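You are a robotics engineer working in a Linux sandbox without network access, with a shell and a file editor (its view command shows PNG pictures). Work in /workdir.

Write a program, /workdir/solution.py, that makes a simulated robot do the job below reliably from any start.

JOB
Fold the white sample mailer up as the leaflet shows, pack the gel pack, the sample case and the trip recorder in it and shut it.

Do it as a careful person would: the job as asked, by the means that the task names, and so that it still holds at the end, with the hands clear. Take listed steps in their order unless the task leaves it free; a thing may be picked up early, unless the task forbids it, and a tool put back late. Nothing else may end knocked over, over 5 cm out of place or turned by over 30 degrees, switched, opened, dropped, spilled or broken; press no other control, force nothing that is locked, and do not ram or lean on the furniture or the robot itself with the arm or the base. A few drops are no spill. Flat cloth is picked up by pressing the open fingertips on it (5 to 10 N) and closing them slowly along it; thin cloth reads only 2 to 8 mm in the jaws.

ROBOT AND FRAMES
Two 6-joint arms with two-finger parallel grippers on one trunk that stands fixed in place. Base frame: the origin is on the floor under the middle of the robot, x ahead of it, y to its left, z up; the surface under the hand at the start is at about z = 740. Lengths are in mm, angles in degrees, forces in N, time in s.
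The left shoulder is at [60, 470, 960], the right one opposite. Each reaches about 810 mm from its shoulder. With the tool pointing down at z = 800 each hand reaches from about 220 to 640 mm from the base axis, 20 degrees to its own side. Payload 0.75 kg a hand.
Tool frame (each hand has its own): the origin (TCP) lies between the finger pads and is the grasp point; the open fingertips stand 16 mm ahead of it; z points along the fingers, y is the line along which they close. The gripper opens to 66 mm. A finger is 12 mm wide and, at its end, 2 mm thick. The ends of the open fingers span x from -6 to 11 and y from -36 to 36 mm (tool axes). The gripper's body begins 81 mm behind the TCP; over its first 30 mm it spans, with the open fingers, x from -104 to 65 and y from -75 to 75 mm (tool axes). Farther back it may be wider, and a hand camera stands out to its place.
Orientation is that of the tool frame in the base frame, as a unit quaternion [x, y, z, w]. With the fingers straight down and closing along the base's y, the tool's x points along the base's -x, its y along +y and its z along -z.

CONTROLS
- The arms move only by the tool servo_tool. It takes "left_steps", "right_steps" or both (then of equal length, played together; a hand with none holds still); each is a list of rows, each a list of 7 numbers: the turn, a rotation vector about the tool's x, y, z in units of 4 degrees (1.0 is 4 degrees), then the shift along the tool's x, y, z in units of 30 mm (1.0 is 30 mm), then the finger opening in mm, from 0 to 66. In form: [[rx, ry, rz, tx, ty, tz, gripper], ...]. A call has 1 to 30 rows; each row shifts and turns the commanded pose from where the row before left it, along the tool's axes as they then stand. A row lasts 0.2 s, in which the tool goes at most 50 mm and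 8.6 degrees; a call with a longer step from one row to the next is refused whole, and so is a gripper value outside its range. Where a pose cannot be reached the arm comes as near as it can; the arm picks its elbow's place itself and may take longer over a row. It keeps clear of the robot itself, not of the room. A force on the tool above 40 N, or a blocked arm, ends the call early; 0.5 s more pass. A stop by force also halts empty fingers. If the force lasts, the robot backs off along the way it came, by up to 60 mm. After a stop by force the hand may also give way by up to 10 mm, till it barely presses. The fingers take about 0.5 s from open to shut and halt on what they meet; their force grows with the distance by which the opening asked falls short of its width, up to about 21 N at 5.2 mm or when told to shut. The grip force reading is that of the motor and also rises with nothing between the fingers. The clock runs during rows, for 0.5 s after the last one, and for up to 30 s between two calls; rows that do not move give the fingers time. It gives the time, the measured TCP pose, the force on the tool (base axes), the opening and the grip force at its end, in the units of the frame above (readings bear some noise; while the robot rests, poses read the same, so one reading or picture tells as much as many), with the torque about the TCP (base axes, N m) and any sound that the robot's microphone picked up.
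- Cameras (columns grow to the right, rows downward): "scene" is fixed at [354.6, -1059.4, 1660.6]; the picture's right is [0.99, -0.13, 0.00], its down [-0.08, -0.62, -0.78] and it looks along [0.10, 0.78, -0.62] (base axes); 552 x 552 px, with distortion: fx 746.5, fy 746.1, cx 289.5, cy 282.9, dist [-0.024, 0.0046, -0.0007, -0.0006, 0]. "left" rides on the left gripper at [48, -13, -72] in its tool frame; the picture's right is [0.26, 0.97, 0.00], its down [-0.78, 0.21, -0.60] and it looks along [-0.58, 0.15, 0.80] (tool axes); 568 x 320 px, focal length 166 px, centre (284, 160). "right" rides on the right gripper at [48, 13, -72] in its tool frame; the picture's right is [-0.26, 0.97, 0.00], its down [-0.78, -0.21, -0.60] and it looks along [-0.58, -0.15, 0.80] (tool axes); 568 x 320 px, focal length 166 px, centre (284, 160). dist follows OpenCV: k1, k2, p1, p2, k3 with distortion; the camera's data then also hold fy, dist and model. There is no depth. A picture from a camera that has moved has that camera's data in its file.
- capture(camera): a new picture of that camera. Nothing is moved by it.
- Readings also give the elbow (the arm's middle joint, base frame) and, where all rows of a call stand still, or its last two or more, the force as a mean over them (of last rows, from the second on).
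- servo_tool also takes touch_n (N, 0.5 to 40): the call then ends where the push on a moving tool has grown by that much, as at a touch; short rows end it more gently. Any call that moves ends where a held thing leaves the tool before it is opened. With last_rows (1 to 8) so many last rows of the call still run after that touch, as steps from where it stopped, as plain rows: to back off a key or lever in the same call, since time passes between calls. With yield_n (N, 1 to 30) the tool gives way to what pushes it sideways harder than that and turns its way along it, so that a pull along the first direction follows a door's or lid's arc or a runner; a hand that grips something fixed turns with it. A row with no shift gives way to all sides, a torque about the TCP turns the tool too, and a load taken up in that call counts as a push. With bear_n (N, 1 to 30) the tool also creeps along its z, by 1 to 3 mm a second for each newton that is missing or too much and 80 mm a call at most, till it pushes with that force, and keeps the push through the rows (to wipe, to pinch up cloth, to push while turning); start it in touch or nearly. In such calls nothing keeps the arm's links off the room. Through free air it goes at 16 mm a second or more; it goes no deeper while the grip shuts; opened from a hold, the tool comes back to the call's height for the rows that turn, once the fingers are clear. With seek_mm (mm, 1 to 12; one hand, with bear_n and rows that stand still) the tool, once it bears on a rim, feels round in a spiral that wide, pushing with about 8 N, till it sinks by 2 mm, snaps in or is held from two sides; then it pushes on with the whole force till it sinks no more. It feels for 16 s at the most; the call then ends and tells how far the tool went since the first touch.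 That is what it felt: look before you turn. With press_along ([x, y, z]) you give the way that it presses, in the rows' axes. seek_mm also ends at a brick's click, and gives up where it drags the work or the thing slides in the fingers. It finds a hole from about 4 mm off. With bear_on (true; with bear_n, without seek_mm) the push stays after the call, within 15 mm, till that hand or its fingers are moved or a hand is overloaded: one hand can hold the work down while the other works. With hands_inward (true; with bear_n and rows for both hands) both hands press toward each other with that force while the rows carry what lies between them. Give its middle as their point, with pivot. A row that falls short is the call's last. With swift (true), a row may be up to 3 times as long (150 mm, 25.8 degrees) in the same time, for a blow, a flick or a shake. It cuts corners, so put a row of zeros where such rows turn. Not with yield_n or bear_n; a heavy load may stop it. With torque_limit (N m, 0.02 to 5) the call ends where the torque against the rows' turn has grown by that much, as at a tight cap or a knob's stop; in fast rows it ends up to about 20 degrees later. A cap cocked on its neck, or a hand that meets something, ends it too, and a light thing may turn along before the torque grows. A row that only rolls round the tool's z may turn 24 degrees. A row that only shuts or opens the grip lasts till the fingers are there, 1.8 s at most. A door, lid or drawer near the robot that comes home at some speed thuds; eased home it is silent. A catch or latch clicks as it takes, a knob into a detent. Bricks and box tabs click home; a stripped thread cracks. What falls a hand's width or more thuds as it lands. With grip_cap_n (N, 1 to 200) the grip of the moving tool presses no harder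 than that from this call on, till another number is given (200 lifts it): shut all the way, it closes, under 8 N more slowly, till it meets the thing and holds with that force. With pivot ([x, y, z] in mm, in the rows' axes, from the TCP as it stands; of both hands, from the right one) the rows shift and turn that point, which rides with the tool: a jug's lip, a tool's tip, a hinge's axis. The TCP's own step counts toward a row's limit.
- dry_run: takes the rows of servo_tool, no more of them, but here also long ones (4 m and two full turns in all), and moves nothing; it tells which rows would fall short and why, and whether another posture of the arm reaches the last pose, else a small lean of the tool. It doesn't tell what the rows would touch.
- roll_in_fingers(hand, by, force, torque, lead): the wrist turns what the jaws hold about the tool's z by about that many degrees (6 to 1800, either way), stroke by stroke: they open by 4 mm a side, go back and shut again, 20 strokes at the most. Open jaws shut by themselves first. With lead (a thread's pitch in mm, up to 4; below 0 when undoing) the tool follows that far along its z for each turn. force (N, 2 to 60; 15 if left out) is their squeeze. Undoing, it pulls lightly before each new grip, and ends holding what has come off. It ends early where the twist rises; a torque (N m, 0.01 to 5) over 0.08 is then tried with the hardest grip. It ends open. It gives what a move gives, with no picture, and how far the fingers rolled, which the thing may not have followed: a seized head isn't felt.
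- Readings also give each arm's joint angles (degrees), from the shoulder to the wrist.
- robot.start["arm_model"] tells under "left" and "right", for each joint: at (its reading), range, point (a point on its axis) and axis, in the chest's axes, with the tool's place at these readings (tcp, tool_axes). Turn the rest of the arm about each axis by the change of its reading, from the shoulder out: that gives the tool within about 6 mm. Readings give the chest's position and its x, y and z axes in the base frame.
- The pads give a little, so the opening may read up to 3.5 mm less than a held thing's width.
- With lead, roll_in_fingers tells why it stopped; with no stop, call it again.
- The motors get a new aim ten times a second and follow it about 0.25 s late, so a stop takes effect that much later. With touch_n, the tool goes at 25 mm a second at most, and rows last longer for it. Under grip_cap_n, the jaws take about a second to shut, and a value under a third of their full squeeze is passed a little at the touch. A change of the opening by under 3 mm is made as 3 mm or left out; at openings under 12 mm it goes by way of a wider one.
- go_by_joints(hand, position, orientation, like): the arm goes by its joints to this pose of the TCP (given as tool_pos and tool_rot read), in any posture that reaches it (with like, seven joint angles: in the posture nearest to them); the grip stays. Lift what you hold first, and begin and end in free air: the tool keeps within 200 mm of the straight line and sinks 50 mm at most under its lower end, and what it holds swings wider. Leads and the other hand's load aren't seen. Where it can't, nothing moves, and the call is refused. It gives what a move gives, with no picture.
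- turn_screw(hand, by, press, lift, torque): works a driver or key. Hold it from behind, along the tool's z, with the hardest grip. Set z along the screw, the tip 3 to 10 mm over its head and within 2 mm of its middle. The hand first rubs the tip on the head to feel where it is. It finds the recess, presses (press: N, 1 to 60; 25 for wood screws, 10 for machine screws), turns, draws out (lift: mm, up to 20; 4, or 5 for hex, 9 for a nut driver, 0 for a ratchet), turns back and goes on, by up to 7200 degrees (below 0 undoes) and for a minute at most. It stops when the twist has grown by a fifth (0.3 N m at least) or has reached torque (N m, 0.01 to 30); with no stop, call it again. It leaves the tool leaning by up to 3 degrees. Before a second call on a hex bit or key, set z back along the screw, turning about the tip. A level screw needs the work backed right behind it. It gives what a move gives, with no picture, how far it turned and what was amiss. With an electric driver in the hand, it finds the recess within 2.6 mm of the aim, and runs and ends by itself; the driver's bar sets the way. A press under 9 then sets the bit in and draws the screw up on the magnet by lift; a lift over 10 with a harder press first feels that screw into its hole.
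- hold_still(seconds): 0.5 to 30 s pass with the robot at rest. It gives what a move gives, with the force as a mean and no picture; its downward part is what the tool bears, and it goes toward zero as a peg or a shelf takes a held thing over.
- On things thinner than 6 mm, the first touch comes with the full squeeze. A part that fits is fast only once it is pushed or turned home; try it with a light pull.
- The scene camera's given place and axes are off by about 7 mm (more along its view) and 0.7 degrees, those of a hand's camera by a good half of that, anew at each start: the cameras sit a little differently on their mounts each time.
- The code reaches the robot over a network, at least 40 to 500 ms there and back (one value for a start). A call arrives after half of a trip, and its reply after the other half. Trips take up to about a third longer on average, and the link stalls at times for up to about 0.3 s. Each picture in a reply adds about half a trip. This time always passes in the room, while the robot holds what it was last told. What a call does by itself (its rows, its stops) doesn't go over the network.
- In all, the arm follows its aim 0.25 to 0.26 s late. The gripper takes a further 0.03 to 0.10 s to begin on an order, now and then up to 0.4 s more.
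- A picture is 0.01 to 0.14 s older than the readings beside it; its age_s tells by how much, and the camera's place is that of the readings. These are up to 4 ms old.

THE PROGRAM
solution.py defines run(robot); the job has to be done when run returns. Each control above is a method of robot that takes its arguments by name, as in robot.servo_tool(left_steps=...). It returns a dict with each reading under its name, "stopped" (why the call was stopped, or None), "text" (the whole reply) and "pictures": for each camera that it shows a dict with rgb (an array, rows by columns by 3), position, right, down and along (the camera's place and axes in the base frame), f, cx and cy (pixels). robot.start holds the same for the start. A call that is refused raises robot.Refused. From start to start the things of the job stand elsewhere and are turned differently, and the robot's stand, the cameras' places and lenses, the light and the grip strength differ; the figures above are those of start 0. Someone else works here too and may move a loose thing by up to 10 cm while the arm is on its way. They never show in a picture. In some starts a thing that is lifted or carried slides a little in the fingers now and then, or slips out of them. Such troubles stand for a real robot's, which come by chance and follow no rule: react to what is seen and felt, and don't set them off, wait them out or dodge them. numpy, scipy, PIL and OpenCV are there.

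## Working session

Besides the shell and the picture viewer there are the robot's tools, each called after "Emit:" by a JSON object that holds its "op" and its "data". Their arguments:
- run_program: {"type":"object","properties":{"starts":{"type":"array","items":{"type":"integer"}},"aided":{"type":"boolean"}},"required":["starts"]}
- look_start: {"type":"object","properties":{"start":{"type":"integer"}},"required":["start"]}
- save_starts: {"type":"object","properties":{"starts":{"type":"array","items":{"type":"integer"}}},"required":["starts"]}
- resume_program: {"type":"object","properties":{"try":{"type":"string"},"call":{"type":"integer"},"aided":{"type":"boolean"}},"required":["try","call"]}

Start 0 reads:
time_s: 0.0
left_tool_pos: [340.8, 91.6, 1024.2]
left_tool_rot: [0.002, 1.0, 0.007, -0.004]
left_wrist_force: [0.8, -1.8, 0.3]
left_torque: [-0.04, -0.03, 0.03]
left_finger_gap: 66.1
left_grip_force: 0.1
left_joint angles: [53.4, 23.6, 0.0, 63.9, 0.0, 93.4, 53.2]
left_elbow: [164.0, 330.0, 1210.9]
right_tool_pos: [452.2, -363.2, 984.2]
right_tool_rot: [-0.001, 1.0, -0.003, -0.007]
right_wrist_force: [-0.3, -0.3, 0.7]
right_torque: [-0.01, 0.04, -0.02]
right_finger_gap: 66.1
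right_grip_force: 0.0
right_joint angles: [15.3, 10.9, 0.0, 90.5, -0.1, 79.5, 15.1]
right_elbow: [171.0, -439.9, 1242.8]
chest position: [-0.1, 0.0, 960.1]
chest axes: [[1.0, 0.0, 0.0], [0.0, 1.0, 0.0], [0.0, 0.0, 1.0]]
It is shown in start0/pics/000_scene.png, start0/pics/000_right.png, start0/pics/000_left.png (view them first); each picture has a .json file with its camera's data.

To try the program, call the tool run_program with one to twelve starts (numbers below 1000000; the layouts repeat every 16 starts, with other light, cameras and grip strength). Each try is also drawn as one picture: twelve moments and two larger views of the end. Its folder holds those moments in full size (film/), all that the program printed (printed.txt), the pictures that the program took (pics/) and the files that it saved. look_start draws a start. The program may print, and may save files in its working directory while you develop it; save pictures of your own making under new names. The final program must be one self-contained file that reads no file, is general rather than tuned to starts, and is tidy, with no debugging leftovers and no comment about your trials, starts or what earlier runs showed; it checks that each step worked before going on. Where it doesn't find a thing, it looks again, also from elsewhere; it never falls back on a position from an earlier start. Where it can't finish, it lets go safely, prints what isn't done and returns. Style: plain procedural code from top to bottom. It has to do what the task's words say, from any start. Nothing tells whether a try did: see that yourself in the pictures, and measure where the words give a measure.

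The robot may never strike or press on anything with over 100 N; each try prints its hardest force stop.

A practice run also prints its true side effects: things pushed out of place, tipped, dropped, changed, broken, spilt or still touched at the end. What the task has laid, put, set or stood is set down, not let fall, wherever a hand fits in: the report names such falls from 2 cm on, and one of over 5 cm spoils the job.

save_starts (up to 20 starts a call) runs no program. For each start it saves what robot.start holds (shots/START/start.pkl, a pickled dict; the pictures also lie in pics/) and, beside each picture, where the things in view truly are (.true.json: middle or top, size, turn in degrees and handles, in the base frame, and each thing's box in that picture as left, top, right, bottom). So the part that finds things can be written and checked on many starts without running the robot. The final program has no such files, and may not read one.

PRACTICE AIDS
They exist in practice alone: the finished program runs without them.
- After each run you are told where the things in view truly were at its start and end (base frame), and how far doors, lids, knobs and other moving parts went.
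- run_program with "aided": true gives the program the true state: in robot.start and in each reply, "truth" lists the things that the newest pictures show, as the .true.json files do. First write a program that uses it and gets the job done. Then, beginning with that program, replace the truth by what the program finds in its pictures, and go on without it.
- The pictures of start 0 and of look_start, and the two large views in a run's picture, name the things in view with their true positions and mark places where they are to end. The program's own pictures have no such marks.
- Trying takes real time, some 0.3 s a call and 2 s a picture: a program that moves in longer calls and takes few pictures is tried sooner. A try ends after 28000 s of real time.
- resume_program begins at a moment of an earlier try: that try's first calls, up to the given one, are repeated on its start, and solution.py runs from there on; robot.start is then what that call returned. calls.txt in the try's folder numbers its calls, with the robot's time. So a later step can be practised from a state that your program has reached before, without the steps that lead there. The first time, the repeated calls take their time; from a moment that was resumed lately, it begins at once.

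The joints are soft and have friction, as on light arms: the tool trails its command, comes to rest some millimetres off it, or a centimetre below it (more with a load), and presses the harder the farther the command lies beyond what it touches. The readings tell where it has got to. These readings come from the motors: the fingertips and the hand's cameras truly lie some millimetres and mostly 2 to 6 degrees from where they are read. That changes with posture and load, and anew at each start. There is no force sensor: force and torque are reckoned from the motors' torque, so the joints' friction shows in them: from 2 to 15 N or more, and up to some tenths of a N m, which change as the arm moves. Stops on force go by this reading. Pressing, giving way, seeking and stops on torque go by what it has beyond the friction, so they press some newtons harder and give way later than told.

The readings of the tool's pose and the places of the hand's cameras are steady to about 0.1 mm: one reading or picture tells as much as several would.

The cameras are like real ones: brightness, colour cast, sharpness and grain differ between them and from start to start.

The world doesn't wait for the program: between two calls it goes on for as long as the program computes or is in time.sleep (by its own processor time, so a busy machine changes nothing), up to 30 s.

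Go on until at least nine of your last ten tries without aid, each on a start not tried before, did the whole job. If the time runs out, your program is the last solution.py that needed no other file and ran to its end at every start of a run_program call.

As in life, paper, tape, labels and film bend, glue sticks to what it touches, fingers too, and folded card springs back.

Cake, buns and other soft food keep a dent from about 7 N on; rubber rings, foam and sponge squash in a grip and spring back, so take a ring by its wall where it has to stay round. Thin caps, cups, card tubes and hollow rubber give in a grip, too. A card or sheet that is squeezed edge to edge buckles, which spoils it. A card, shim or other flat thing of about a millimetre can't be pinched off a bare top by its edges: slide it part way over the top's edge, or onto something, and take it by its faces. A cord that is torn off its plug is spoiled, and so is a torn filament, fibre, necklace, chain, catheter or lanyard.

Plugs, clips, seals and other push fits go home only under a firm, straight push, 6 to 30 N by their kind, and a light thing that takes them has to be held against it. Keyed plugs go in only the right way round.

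```bash
cd /workdir; ls -laR . | head -50; cat start0/pics/*.json; nproc; free -g; python3 -c "import cv2, scipy, numpy; print(cv2.__version__, scipy.__version__, numpy.__version__)"
```

```text
.:
total 16
drwxr-xr-x  4 agent agent 4096 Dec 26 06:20 .
drwxr-xr-x 22 root  root  4096 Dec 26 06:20 ..
drwxr-xr-x  2 agent agent 4096 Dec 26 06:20 pics
drwxr-xr-x  3 agent agent 4096 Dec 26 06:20 start0

./pics:
total 8
drwxr-xr-x 2 agent agent 4096 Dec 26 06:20 .
drwxr-xr-x 4 agent agent 4096 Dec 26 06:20 ..

./start0:
total 12
drwxr-xr-x 3 agent agent 4096 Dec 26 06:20 .
drwxr-xr-x 4 agent agent 4096 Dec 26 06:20 ..
drwxr-xr-x 2 agent agent 4096 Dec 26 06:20 pics

./start0/pics:
total 968
drwxr-xr-x 2 agent agent   4096 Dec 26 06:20 .
drwxr-xr-x 3 agent agent   4096 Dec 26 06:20 ..
-rw-r--r-- 1 agent agent    193 Jan  1  1970 000_left.json
-rw-r--r-- 1 agent agent 290552 Jan  1  1970 000_left.png
-rw-r--r-- 1 agent agent    199 Jan  1  1970 000_right.json
-rw-r--r-- 1 agent agent 272178 Jan  1  1970 000_right.png
-rw-r--r-- 1 agent agent    275 Jan  1  1970 000_scene.json
-rw-r--r-- 1 agent agent 402851 Jan  1  1970 000_scene.png
{"position": [293.1, 78.3, 1097.1], "right": [-0.252, 0.9676, 0.0152], "down": [0.7813, 0.1942, 0.5932], "along": [0.571, 0.1614, -0.8049], "f": 165.7, "cx": 284.0, "cy": 160.0, "age_s": 0.087}{"position": [404.8, -349.7, 1057.9], "right": [0.2534, 0.9673, -0.0096], "down": [0.7839, -0.1995, 0.5879], "along": [0.5668, -0.1566, -0.8089], "f": 165.7, "cx": 284.0, "cy": 160.0, "age_s": 0.099}{"position": [354.6, -1059.4, 1660.6], "right": [0.9919, -0.1273, 0.0], "down": [-0.079, -0.6152, -0.7844], "along": [0.0999, 0.778, -0.6203], "f": 746.5, "cx": 289.5, "cy": 282.9, "fy": 746.1, "dist": [-0.024, 0.0046, -0.0007, -0.0006, 0], "model": "radial", "age_s":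 0.077}2
               total        used        free      shared  buff/cache   available
Mem:               3           0           3           0           0           3
Swap:              0           0           0
4.12.0 1.16.1 2.3.5
```

View /workdir/start0/pics/000_scene.png

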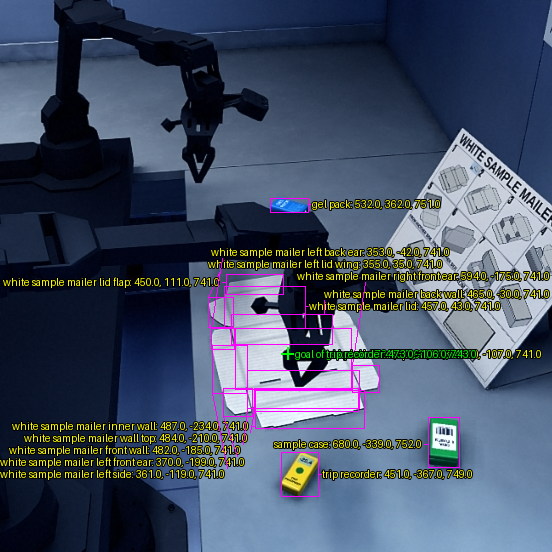

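View /workdir/start0/pics/000_right.png

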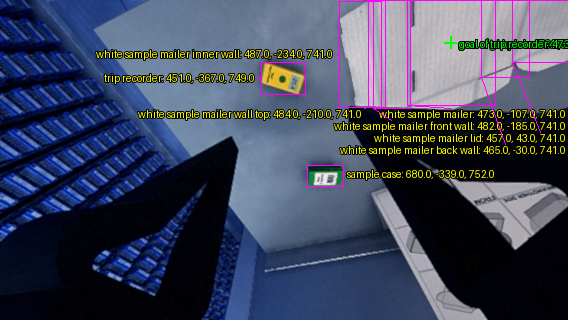

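View /workdir/start0/pics/000_left.png

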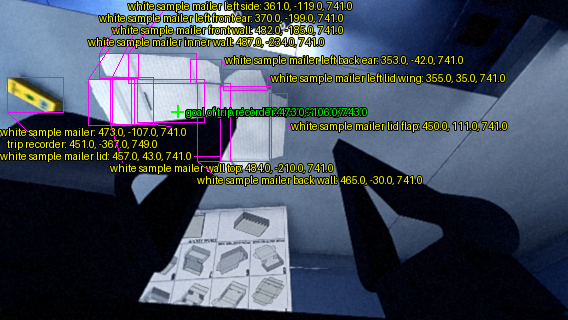

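Emit:
{"op": "save_starts", "data": {"starts": [0,1,2,3,4,5,6,7,8,9,10,11,12,13,14,15]}}

```text
shots/0: start.pkl, pics/000_scene.true.json, pics/000_right.true.json, pics/000_left.true.json
shots/1: start.pkl, pics/000_scene.true.json, pics/000_right.true.json, pics/000_left.true.json
shots/2: start.pkl, pics/000_scene.true.json, pics/000_right.true.json, pics/000_left.true.json
shots/3: start.pkl, pics/000_scene.true.json, pics/000_right.true.json, pics/000_left.true.json
shots/4: start.pkl, pics/000_scene.true.json, pics/000_right.true.json, pics/000_left.true.json
shots/5: start.pkl, pics/000_scene.true.json, pics/000_right.true.json, pics/000_left.true.json
shots/6: start.pkl, pics/000_scene.true.json, pics/000_right.true.json, pics/000_left.true.json
shots/7: start.pkl, pics/000_scene.true.json, pics/000_right.true.json, pics/000_left.true.json
shots/8: start.pkl, pics/000_scene.true.json, pics/000_right.true.json, pics/000_left.true.json
shots/9: start.pkl, pics/000_scene.true.json, pics/000_right.true.json, pics/000_left.true.json
shots/10: start.pkl, pics/000_scene.true.json, pics/000_right.true.json, pics/000_left.true.json
shots/11: start.pkl, pics/000_scene.true.json, pics/000_right.true.json, pics/000_left.true.json
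shots/12: start.pkl, pics/000_scene.true.json, pics/000_right.true.json, pics/000_left.true.json
shots/13: start.pkl, pics/000_scene.true.json, pics/000_right.true.json, pics/000_left.true.json
shots/14: start.pkl, pics/000_scene.true.json, pics/000_right.true.json, pics/000_left.true.json
shots/15: start.pkl, pics/000_scene.true.json, pics/000_right.true.json, pics/000_left.true.json
```

Emit:
{"op": "look_start", "data": {"start": 1}}

```text
time_s: 0.0
left_tool_pos: [275.8, 87.1, 1052.9]
left_tool_rot: [0.002, 1.0, 0.008, -0.003]
left_wrist_force: [-0.3, 0.1, -0.6]
left_torque: [-0.03, 0.05, -0.03]
left_finger_gap: 66.0
left_grip_force: 0.1
left_joint angles: [60.6, 16.9, 0.0, 68.7, 0.0, 95.5, 60.4]
left_elbow: [131.0, 344.3, 1230.0]
right_tool_pos: [319.6, -149.4, 1013.5]
right_tool_rot: [-0.003, 1.0, -0.006, -0.005]
right_wrist_force: [0.4, 0.0, 0.6]
right_torque: [-0.03, 0.0, -0.03]
right_finger_gap: 66.0
right_grip_force: 0.1
right_joint angles: [51.0, 11.3, 0.0, 84.3, 0.1, 85.3, 50.7]
right_elbow: [133.9, -378.8, 1242.8]
chest position: [0.1, 0.0, 960.0]
chest axes: [[1.0, 0.0, 0.0], [0.0, 1.0, 0.0], [0.0, 0.0, 1.0]]
pictures: runs/002_start1/pics/000_scene.png, runs/002_start1/pics/000_right.png, runs/002_start1/pics/000_left.png
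```

```bash
cd /workdir; ls -R shots/0 runs; cat shots/0/pics/000_scene.true.json; echo; python3 -c "
import pickle
s=pickle.load(open('shots/0/start.pkl','rb'))
for k,v in s.items():
    if k=='pictures':
        for c,p in v.items(): print(c,{a:(b.shape if hasattr(b,'shape') else b) for a,b in p.items()})
    else: print(k,':',v)
"
```

```text
runs:
002_start1

runs/002_start1:
pics

runs/002_start1/pics:
000_left.json
000_left.png
000_right.json
000_right.png
000_scene.json
000_scene.png

shots/0:
pics
start.pkl

shots/0/pics:
000_left.json
000_left.png
000_left.true.json
000_right.json
000_right.png
000_right.true.json
000_scene.json
000_scene.png
000_scene.true.json
{"time_s": 0.0, "things": [{"name": "white sample mailer", "centre": [473.0, -107.0, 741.0], "size": [183.0, 113.0, 3.0], "yaw": 6.0, "tilt": 0, "foot_top_z": [740.0, 743.0], "box": [235, 328, 351, 389]}, {"name": "gel pack", "centre": [532.0, 362.0, 751.0], "size": [44.0, 83.0, 22.0], "yaw": 54.0, "tilt": 0, "foot_top_z": [740.0, 762.0], "box": [270, 198, 308, 212]}, {"name": "white sample mailer inside", "top": [473.0, -106.0, 743.0], "size": [156.0, 76.0], "yaw": 6.0}, {"name": "sample case", "centre": [680.0, -339.0, 752.0], "size": [44.0, 78.0, 24.0], "yaw": 163.0, "tilt": 0, "foot_top_z": [740.0, 764.0], "box": [428, 417, 459, 467]}, {"name": "trip recorder", "centre": [451.0, -367.0, 749.0], "size": [32.0, 68.0, 18.0], "yaw": -35.0, "tilt": 0, "foot_top_z": [740.0, 758.0], "box": [281, 452, 318, 496]}, {"name": "white sample mailer inner wall", "centre": [487.0, -234.0, 741.0], "handles": [[488.0, -247.0, 741.0]], "moves": "turns", "axis": [-0.99, -0.11, 0.0], "pivot": [485.0, -213.0, 741.0], "now": 0.0, "shut_open": [90.0, 0.0], "box": [255, 390, 364, 428]}, {"name": "white sample mailer wall top",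 "centre": [484.0, -210.0, 741.0], "moves": "turns", "axis": [-0.99, -0.11, 0.0], "pivot": [484.0, -206.0, 741.0], "now": -0.0, "shut_open": [90.0, 0.0], "box": [254, 388, 358, 411]}, {"name": "white sample mailer left lid wing", "centre": [355.0, 35.0, 741.0], "handles": [[343.0, 43.0, 741.0]], "moves": "turns", "axis": [-0.11, 0.99, 0.0], "pivot": [371.0, 34.0, 741.0], "now": 0.0, "shut_open": [90.0, 0.0], "box": [208, 297, 233, 327]}, {"name": "white sample mailer front wall", "centre": [482.0, -185.0, 741.0], "moves": "turns", "axis": [-0.99, -0.11, 0.0], "pivot": [479.0, -164.0, 741.0], "now": -0.0, "shut_open": [90.0, 0.0], "box": [247, 370, 359, 408]}, {"name": "white sample mailer lid flap", "centre": [450.0, 111.0, 741.0], "handles": [[449.0, 121.0, 741.0]], "moves": "turns", "axis": [0.99, 0.11, 0.0], "pivot": [452.0, 94.0, 741.0], "now": 0.0, "shut_open": [90.0, 0.0], "box": [226, 274, 283, 294]}, {"name": "white sample mailer left front ear", "centre": [370.0, -199.0, 741.0], "handles": [[381.0, -219.0, 741.0]], "moves": "turns", "axis": [-0.99, -0.11, 0.0], "pivot": [366.0, -172.0, 741.0], "now": -0.0, "shut_open": [90.0, 0.0], "box": [223, 388, 252, 416]}, {"name": "white sample mailer lid", "centre": [457.0, 43.0, 741.0], "moves": "turns", "axis": [0.99, 0.11, 0.0], "pivot": [463.0, -8.0, 741.0], "now": -0.0, "shut_open": [90.0, 0.0], "box": [224, 286, 305, 328]}, {"name": "white sample mailer left back ear", "centre": [353.0, -42.0, 741.0], "handles": [[360.0, -23.0, 741.0]], "moves": "turns", "axis": [0.99, 0.11, 0.0], "pivot": [355.0, -67.0, 741.0], "now": 0.0, "shut_open": [90.0, 0.0], "box": [211, 328, 234, 349]}, {"name": "white sample mailer back wall", "centre": [465.0, -30.0, 741.0], "moves": "turns", "axis": [0.99, 0.11, 0.0], "pivot": [467.0, -51.0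, 741.0], "now": -0.0, "shut_open": [90.0, 0.0], "box": [231, 314, 332, 344]}, {"name": "white sample mailer right front ear", "centre": [594.0, -175.0, 741.0], "handles": [[592.0, -197.0, 741.0]], "moves": "turns", "axis": [-0.99, -0.11, 0.0], "pivot": [592.0, -148.0, 741.0], "now": -0.0, "shut_open": [90.0, 0.0], "box": [352, 365, 379, 392]}, {"name": "white sample mailer left side", "centre": [361.0, -119.0, 741.0], "moves": "turns", "axis": [-0.11, 0.99, 0.0], "pivot": [382.0, -117.0, 741.0], "now": 0.0, "shut_open": [90.0, 0.0], "box": [212, 345, 247, 393]}]}
stopped : None
text : time_s: 0.0
left_tool_pos: [340.8, 91.6, 1024.2]
left_tool_rot: [0.002, 1.0, 0.007, -0.004]
left_wrist_force: [0.8, -1.8, 0.3]
left_torque: [-0.04, -0.03, 0.03]
left_finger_gap: 66.1
left_grip_force: 0.1
left_joint angles: [53.4, 23.6, 0.0, 63.9, 0.0, 93.4, 53.2]
left_elbow: [164.0, 330.0, 1210.9]
right_tool_pos: [452.2, -363.2, 984.2]
right_tool_rot: [-0.001, 1.0, -0.003, -0.007]
right_wrist_force: [-0.3, -0.3, 0.7]
right_torque: [-0.01, 0.04, -0.02]
right_finger_gap: 66.1
right_grip_force: 0.0
right_joint angles: [15.3, 10.9, 0.0, 90.5, -0.1, 79.5, 15.1]
right_elbow: [171.0, -439.9, 1242.8]
chest position: [-0.1, 0.0, 960.1]
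chest axes: [[1.0, 0.0, 0.0], [0.0, 1.0, 0.0], [0.0, 0.0, 1.0]]
time_s : 0.0
left_tool_pos : [340.8, 91.6, 1024.2]
left_tool_rot : [0.002, 1.0, 0.007, -0.004]
left_wrist_force : [0.8, -1.8, 0.3]
left_torque : [-0.04, -0.03, 0.03]
left_finger_gap : 66.1
left_grip_force : 0.1
left_joint angles : [53.4, 23.6, 0.0, 63.9, 0.0, 93.4, 53.2]
left_elbow : [164.0, 330.0, 1210.9]
right_tool_pos : [452.2, -363.2, 984.2]
right_tool_rot : [-0.001, 1.0, -0.003, -0.007]
right_wrist_force : [-0.3, -0.3, 0.7]
right_torque : [-0.01, 0.04, -0.02]
right_finger_gap : 66.1
right_grip_force : 0.0
right_joint angles : [15.3, 10.9, 0.0, 90.5, -0.1, 79.5, 15.1]
right_elbow : [171.0, -439.9, 1242.8]
chest position : [-0.1, 0.0, 960.1]
chest axes : [[1.0, 0.0, 0.0], [0.0, 1.0, 0.0], [0.0, 0.0, 1.0]]
scene {'position': (3,), 'right': (3,), 'down': (3,), 'along': (3,), 'f': 746.5, 'cx': 289.5, 'cy': 282.9, 'fy': 746.1, 'dist': (5,), 'model': 'radial', 'age_s': 0.077, 'rgb': (552, 552, 3)}
right {'position': (3,), 'right': (3,), 'down': (3,), 'along': (3,), 'f': 165.7, 'cx': 284.0, 'cy': 160.0, 'age_s': 0.099, 'rgb': (320, 568, 3)}
left {'position': (3,), 'right': (3,), 'down': (3,), 'along': (3,), 'f': 165.7, 'cx': 284.0, 'cy': 160.0, 'age_s': 0.087, 'rgb': (320, 568, 3)}
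arm_model : {'left': {'at': [53.45, 23.59, 0.0, 63.94, -0.04, 93.43, 53.18], 'range': [[-175.0, 175.0], [-104.0, 70.0], [0.0, 0.0], [2.0, 178.0], [-175.0, 175.0], [-105.0, 126.0], [-175.0, 175.0]], 'point': [[60.0, 470.0, -48.0], [60.0, 470.0, 0.0], [60.0, 470.0, 0.0], [164.0, 329.7, 251.1], [283.0, 169.2, 259.7], [342.5, 88.9, 264.0], [341.5, 90.4, 159.3]], 'axis': [[0.0, 0.0, -1.0], [0.8033, 0.5955, 0.0], [0.0, 0.0, 0.0], [0.8033, 0.5955, 0.0], [-0.595, 0.8026, -0.043], [0.8033, 0.5956, 0.0006], [0.0095, -0.0139, 0.9999]], 'slides': [False, False, False, False, False, False, False], 'tcp': [340.7, 91.7, 64.3], 'tool_axes': [[-1.0, 0.0038, 0.0088], [0.0039, 0.9999, 0.0139], [-0.0087, 0.0139, -0.9999]]}, 'right': {'at': [15.27, 10.92, 0.0, 90.46, -0.13, 79.51, 15.11], 'range': [[-175.0, 175.0], [-104.0, 70.0], [0.0, 0.0], [2.0, 178.0], [-175.0, 175.0], [-105.0, 126.0], [-175.0, 175.0]], 'point': [[60.0, -470.0, -48.1], [60.0, -470.0, 0.0], [60.0, -470.0, 0.0], [171.2, -439.6, 283.3], [360.4, -388.0, 243.8], [455.0, -362.2, 224.1], [453.4, -362.8, 119.3]], 'axis': [[0.0, 0.0, 1.0], [-0.2634, 0.9647, 0.0], [0.0, 0.0, 0.0], [-0.2634, 0.9647, 0.0], [0.9457, 0.2582, -0.1974], [-0.2638, 0.9646, -0.0022], [-0.0145, -0.0063, -0.9999]], 'slides': [False, False, False, False, False, False, False], 'tcp': [452.1, -363.4, 24.3], 'tool_axes': [[-0.9999, -0.0024, 0.0137], [-0.0025, 1.0, -0.0062], [-0.0137, -0.0063, -0.9999]]}}
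```

View /workdir/runs/002_start1/pics/000_scene.png

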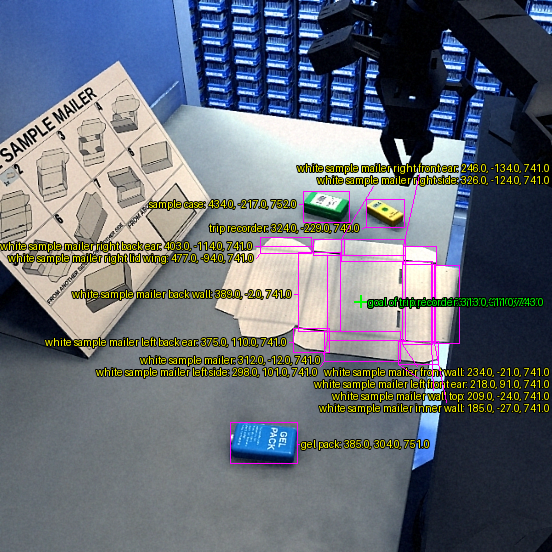

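```bash
cd /workdir; mkdir -p dev v; cat > dev/montage.py <<'E'
import pickle,cv2,numpy as np,json
for g in range(4):
    ims=[]
    for i in range(4*g,4*g+4):
        s=pickle.load(open(f'shots/{i}/start.pkl','rb'))
        im=s['pictures']['scene']['rgb'][:,:,::-1].copy()
        im=cv2.resize(im,(552,552))
        cv2.putText(im,str(i),(5,25),0,0.9,(0,255,255),2)
        ims.append(im)
    cv2.imwrite(f'v/m{g}.png',np.vstack([np.hstack(ims[:2]),np.hstack(ims[2:])]))
for i in range(16):
    s=pickle.load(open(f'shots/{i}/start.pkl','rb'))
    T={}
    for c in ['scene','left','right']:
        for t in json.load(open(f'shots/{i}/pics/000_{c}.true.json'))['things']:
            T[t['name']]=t
    p=s['pictures']['scene']
    print(i,'cam',p['position'],p['rgb'].shape,p['f'], 'L',s['left_tool_pos'],'R',s['right_tool_pos'],s['arm_model']['left']['point'][1], s['chest position'])
    for n in ['white sample mailer','white sample mailer inside','gel pack','sample case','trip recorder']:
        t=T.get(n)
        if t: print('    ',n,t.get('centre',t.get('top')),t['size'],t['yaw'])
    print('    ',[n for n in T if 'mailer' not in n], T['white sample mailer lid']['centre'])
E
python3 dev/montage.py
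```

```text
0 cam [  354.6 -1059.4  1660.6] (552, 552, 3) 746.5 L [340.8, 91.6, 1024.2] R [452.2, -363.2, 984.2] [60.0, 470.0, 0.0] [-0.1, 0.0, 960.1]
     white sample mailer [473.0, -107.0, 741.0] [183.0, 113.0, 3.0] 6.0
     white sample mailer inside [473.0, -106.0, 743.0] [156.0, 76.0] 6.0
     gel pack [532.0, 362.0, 751.0] [44.0, 83.0, 22.0] 54.0
     sample case [680.0, -339.0, 752.0] [44.0, 78.0, 24.0] 163.0
     trip recorder [451.0, -367.0, 749.0] [32.0, 68.0, 18.0] -35.0
     ['gel pack', 'sample case', 'trip recorder'] [457.0, 43.0, 741.0]
1 cam [ 221.4  696.1 1409.6] (552, 552, 3) 598.2 L [275.8, 87.1, 1052.9] R [319.6, -149.4, 1013.5] [60.0, 470.0, 0.0] [0.1, 0.0, 960.0]
     white sample mailer [312.0, -12.0, 741.0] [183.0, 113.0, 3.0] -83.0
     white sample mailer inside [313.0, -11.0, 743.0] [156.0, 76.0] -83.0
     gel pack [385.0, 304.0, 751.0] [44.0, 83.0, 22.0] 100.0
     sample case [434.0, -217.0, 752.0] [44.0, 78.0, 24.0] 81.0
     trip recorder [324.0, -229.0, 749.0] [32.0, 68.0, 18.0] -121.0Traceback (most recent call last):
  File "/workdir/dev/montage.py", line 22, in <module>
    print('    ',[n for n in T if 'mailer' not in n], T['white sample mailer lid']['centre'])
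                                                      ~^^^^^^^^^^^^^^^^^^^^^^^^^^^
KeyError: 'white sample mailer lid'
```

View /workdir/v/m0.png

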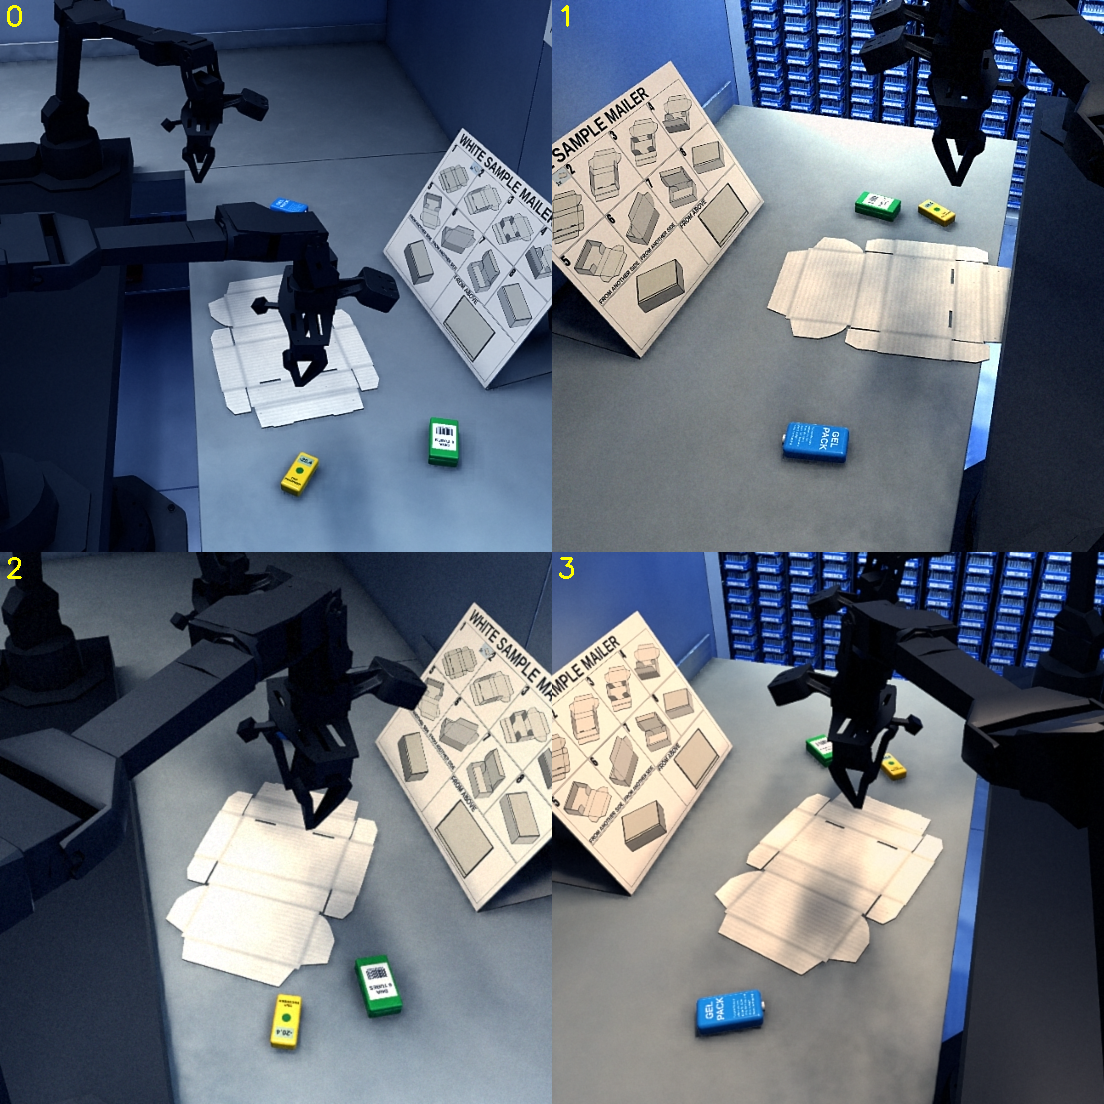

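```bash
cd /workdir; sed -i "s/, T\['white sample mailer lid'\]\['centre'\]//" dev/montage.py; python3 dev/montage.py
```

```text
0 cam [  354.6 -1059.4  1660.6] (552, 552, 3) 746.5 L [340.8, 91.6, 1024.2] R [452.2, -363.2, 984.2] [60.0, 470.0, 0.0] [-0.1, 0.0, 960.1]
     white sample mailer [473.0, -107.0, 741.0] [183.0, 113.0, 3.0] 6.0
     white sample mailer inside [473.0, -106.0, 743.0] [156.0, 76.0] 6.0
     gel pack [532.0, 362.0, 751.0] [44.0, 83.0, 22.0] 54.0
     sample case [680.0, -339.0, 752.0] [44.0, 78.0, 24.0] 163.0
     trip recorder [451.0, -367.0, 749.0] [32.0, 68.0, 18.0] -35.0
     ['gel pack', 'sample case', 'trip recorder']
1 cam [ 221.4  696.1 1409.6] (552, 552, 3) 598.2 L [275.8, 87.1, 1052.9] R [319.6, -149.4, 1013.5] [60.0, 470.0, 0.0] [0.1, 0.0, 960.0]
     white sample mailer [312.0, -12.0, 741.0] [183.0, 113.0, 3.0] -83.0
     white sample mailer inside [313.0, -11.0, 743.0] [156.0, 76.0] -83.0
     gel pack [385.0, 304.0, 751.0] [44.0, 83.0, 22.0] 100.0
     sample case [434.0, -217.0, 752.0] [44.0, 78.0, 24.0] 81.0
     trip recorder [324.0, -229.0, 749.0] [32.0, 68.0, 18.0] -121.0
     ['gel pack', 'sample case', 'trip recorder']
2 cam [ 225.8 -648.2 1465.1] (552, 552, 3) 622.3 L [331.9, 118.3, 1006.0] R [366.9, -198.7, 1043.4] [60.0, 470.0, 0.0] [0.0, 0.1, 960.2]
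     white sample mailer [400.0, -4.0, 741.0] [183.0, 113.0, 3.0] 147.0
     white sample mailer inside [399.0, -5.0, 743.0] [156.0, 76.0] 147.0
     gel pack [484.0, 297.0, 751.0] [44.0, 83.0, 22.0] -129.0
     sample case [455.0, -279.0, 752.0] [44.0, 78.0, 24.0] 175.0
     trip recorder [326.0, -295.0, 749.0] [32.0, 68.0, 18.0] 158.0
     ['gel pack', 'sample case', 'trip recorder']
3 cam [ 228.6  667.5 1406.6] (552, 552, 3) 601.5 L [344.6, 72.6, 968.0] R [371.1, -189.9, 971.3] [60.0, 470.0, 0.0] [0.0, 0.1, 960.0]
     white sample mailer [391.0, -35.0, 741.0] [183.0, 113.0, 3.0] -17.0
     white sample mailer inside [391.0, -33.0, 743.0] [156.0, 76.0] -17.0
     gel pack [458.0, 293.0, 751.0] [44.0, 83.0, 22.0] -65.0
     sample case [498.0, -301.0, 752.0] [44.0, 78.0, 24.0] 46.0
     trip recorder [362.0, -284.0, 749.0] [32.0, 68.0, 18.0] -139.0
     ['gel pack', 'sample case', 'trip recorder']
4 cam [-123.1 -496.2 1855.5] (552, 552, 3) 718.5 L [378.3, 176.3, 992.8] R [309.8, -169.9, 1069.6] [60.0, 470.0, 0.0] [-0.0, -0.1, 960.0]
     white sample mailer [412.0, 45.0, 741.0] [183.0, 113.0, 3.0] -176.0
     white sample mailer inside [413.0, 44.0, 743.0] [156.0, 76.0] -176.0
     gel pack [509.0, 309.0, 751.0] [44.0, 83.0, 22.0] -161.0
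     sample case [687.0, -293.0, 752.0] [44.0, 78.0, 24.0] 123.0
     trip recorder [435.0, -330.0, 749.0] [32.0, 68.0, 18.0] 149.0
     ['gel pack', 'sample case', 'trip recorder']
5 cam [  24.   480.8 1636.1] (552, 552, 3) 474.9 L [383.4, 163.6, 972.1] R [306.4, -176.1, 1061.2] [60.0, 470.0, 0.0] [0.0, -0.0, 960.1]
     white sample mailer [461.0, -30.0, 741.0] [183.0, 113.0, 3.0] -9.0
     white sample mailer inside [461.0, -28.0, 743.0] [156.0, 76.0] -9.0
     gel pack [395.0, 380.0, 751.0] [44.0, 83.0, 22.0] -162.0
     sample case [540.0, -251.0, 752.0] [44.0, 78.0, 24.0] 103.0
     trip recorder [274.0, -225.0, 749.0] [32.0, 68.0, 18.0] -16.0
     ['gel pack', 'sample case', 'trip recorder']
6 cam [ -39.6  849.1 2214.7] (552, 552, 3) 746.5 L [319.8, 149.7, 1031.8] R [328.5, -130.3, 1039.0] [60.0, 470.0, 0.0] [0.1, 0.1, 960.0]
     white sample mailer [419.0, 45.0, 741.0] [183.0, 113.0, 3.0] -156.0
     white sample mailer inside [419.0, 44.0, 743.0] [156.0, 76.0] -156.0
     gel pack [404.0, 300.0, 751.0] [44.0, 83.0, 22.0] 131.0
     sample case [384.0, -262.0, 752.0] [44.0, 78.0, 24.0] -138.0
     trip recorder [487.0, -329.0, 749.0] [32.0, 68.0, 18.0] -108.0
     ['gel pack', 'sample case', 'trip recorder']
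7 cam [  99.9 -969.7 1605.7] (552, 552, 3) 746.5 L [343.3, 77.5, 985.8] R [477.9, -336.3, 979.3] [60.0, 470.0, 0.0] [0.0, -0.1, 959.9]
     white sample mailer [462.0, -33.0, 741.0] [183.0, 113.0, 3.0] 80.0
     white sample mailer inside [461.0, -32.0, 743.0] [156.0, 76.0] 80.0
     gel pack [458.0, 300.0, 751.0] [44.0, 83.0, 22.0] -63.0
     sample case [432.0, -278.0, 752.0] [44.0, 78.0, 24.0] -121.0
     trip recorder [518.0, -373.0, 749.0] [32.0, 68.0, 18.0] -42.0
     ['gel pack', 'sample case', 'trip recorder']
8 cam [ 314.1 -695.9 1497.2] (552, 552, 3) 536.7 L [322.1, 143.8, 1003.5] R [314.6, -160.8, 1054.8] [60.0, 470.0, 0.0] [-0.1, 0.0, 960.2]
     white sample mailer [425.0, -4.0, 741.0] [183.0, 113.0, 3.0] -177.0
     white sample mailer inside [425.0, -6.0, 743.0] [156.0, 76.0] -177.0
     gel pack [634.0, 300.0, 751.0] [44.0, 83.0, 22.0] -144.0
     sample case [555.0, -348.0, 752.0] [44.0, 78.0, 24.0] 13.0
     trip recorder [647.0, -151.0, 749.0] [32.0, 68.0, 18.0] -116.0
     ['gel pack', 'sample case', 'trip recorder']
9 cam [ 178.8  474.4 1635.4] (552, 552, 3) 542.2 L [321.8, 145.7, 1013.1] R [333.6, -114.1, 1021.8] [60.0, 470.0, 0.0] [-0.0, 0.1, 960.1]
     white sample mailer [446.0, 132.0, 741.0] [183.0, 113.0, 3.0] 178.0
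     white sample mailer inside [446.0, 130.0, 743.0] [156.0, 76.0] 178.0
     gel pack [332.0, 322.0, 751.0] [44.0, 83.0, 22.0] 46.0
     sample case [635.0, -225.0, 752.0] [44.0, 78.0, 24.0] -142.0
     trip recorder [462.0, -342.0, 749.0] [32.0, 68.0, 18.0] 3.0
     ['gel pack', 'sample case', 'trip recorder']
10 cam [   3.2 -632.9 1903.8] (552, 552, 3) 746.5 L [322.8, 142.8, 1001.0] R [387.8, -152.2, 965.4] [60.0, 470.0, 0.0] [0.1, 0.0, 960.2]
     white sample mailer [291.0, 32.0, 741.0] [183.0, 113.0, 3.0] -57.0
     white sample mailer inside [292.0, 33.0, 743.0] [156.0, 76.0] -57.0
     gel pack [429.0, 337.0, 751.0] [44.0, 83.0, 22.0] -124.0
     sample case [580.0, -257.0, 752.0] [44.0, 78.0, 24.0] -26.0
     ['gel pack', 'sample case']
11 cam [ 280.6  574.9 1487.4] (552, 552, 3) 563.7 L [329.7, 124.6, 996.1] R [418.2, -235.5, 967.2] [60.0, 470.0, 0.0] [0.0, 0.0, 960.1]
     white sample mailer [428.0, 15.0, 741.0] [183.0, 113.0, 3.0] -10.0
     white sample mailer inside [429.0, 17.0, 743.0] [156.0, 76.0] -10.0
     gel pack [493.0, 303.0, 751.0] [44.0, 83.0, 22.0] 84.0
     sample case [618.0, -248.0, 752.0] [44.0, 78.0, 24.0] -77.0
     trip recorder [455.0, -215.0, 749.0] [32.0, 68.0, 18.0] -50.0
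     ['gel pack', 'sample case', 'trip recorder']
12 cam [ 189.2  721.1 1358.2] (552, 552, 3) 531.8 L [328.6, 129.4, 1003.8] R [309.4, -169.8, 1049.7] [60.0, 470.0, 0.0] [0.1, -0.0, 960.1]
     white sample mailer [429.0, 19.0, 741.0] [183.0, 113.0, 3.0] 108.0
     white sample mailer inside [427.0, 19.0, 743.0] [156.0, 76.0] 108.0
     gel pack [340.0, 306.0, 751.0] [44.0, 83.0, 22.0] 76.0
     sample case [416.0, -293.0, 752.0] [44.0, 78.0, 24.0] -110.0
     trip recorder [593.0, -223.0, 749.0] [32.0, 68.0, 18.0] 85.0
     ['gel pack', 'sample case', 'trip recorder']
13 cam [ -98.3  973.9 2151.5] (552, 552, 3) 746.5 L [336.7, 103.0, 985.8] R [361.3, -209.4, 1033.1] [60.0, 470.0, 0.0] [0.0, -0.0, 960.0]
     white sample mailer [453.0, 56.0, 741.0] [183.0, 113.0, 3.0] -169.0
     white sample mailer inside [453.0, 54.0, 743.0] [156.0, 76.0] -169.0
     gel pack [295.0, 309.0, 751.0] [44.0, 83.0, 22.0] -47.0
     sample case [570.0, -323.0, 752.0] [44.0, 78.0, 24.0] -99.0
     trip recorder [516.0, -217.0, 749.0] [32.0, 68.0, 18.0] 116.0
     ['gel pack', 'sample case', 'trip recorder']
14 cam [ 329.3  510.5 1640.3] (552, 552, 3) 676.9 L [275.1, 88.6, 1054.9] R [364.0, -201.8, 967.2] [60.0, 470.0, 0.0] [0.1, -0.1, 960.1]
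     white sample mailer [475.0, -53.0, 741.0] [183.0, 113.0, 3.0] 122.0
     white sample mailer inside [473.0, -54.0, 743.0] [156.0, 76.0] 122.0
     gel pack [673.0, 328.0, 751.0] [44.0, 83.0, 22.0] 135.0
     sample case [417.0, -357.0, 752.0] [44.0, 78.0, 24.0] -85.0
     trip recorder [660.0, -179.0, 749.0] [32.0, 68.0, 18.0] -41.0
     ['gel pack', 'sample case', 'trip recorder']
15 cam [ 210.6 -868.9 1368.8] (552, 552, 3) 609.4 L [336.0, 105.5, 1007.9] R [346.1, -234.7, 1071.0] [60.0, 470.0, 0.0] [0.1, 0.1, 959.8]
     white sample mailer [441.0, -53.0, 741.0] [183.0, 113.0, 3.0] 22.0
     white sample mailer inside [440.0, -51.0, 743.0] [156.0, 76.0] 22.0
     gel pack [472.0, 283.0, 751.0] [44.0, 83.0, 22.0] -106.0
     sample case [694.0, -389.0, 752.0] [44.0, 78.0, 24.0] -169.0
     trip recorder [267.0, -271.0, 749.0] [32.0, 68.0, 18.0] 52.0
     ['gel pack', 'sample case', 'trip recorder']
```

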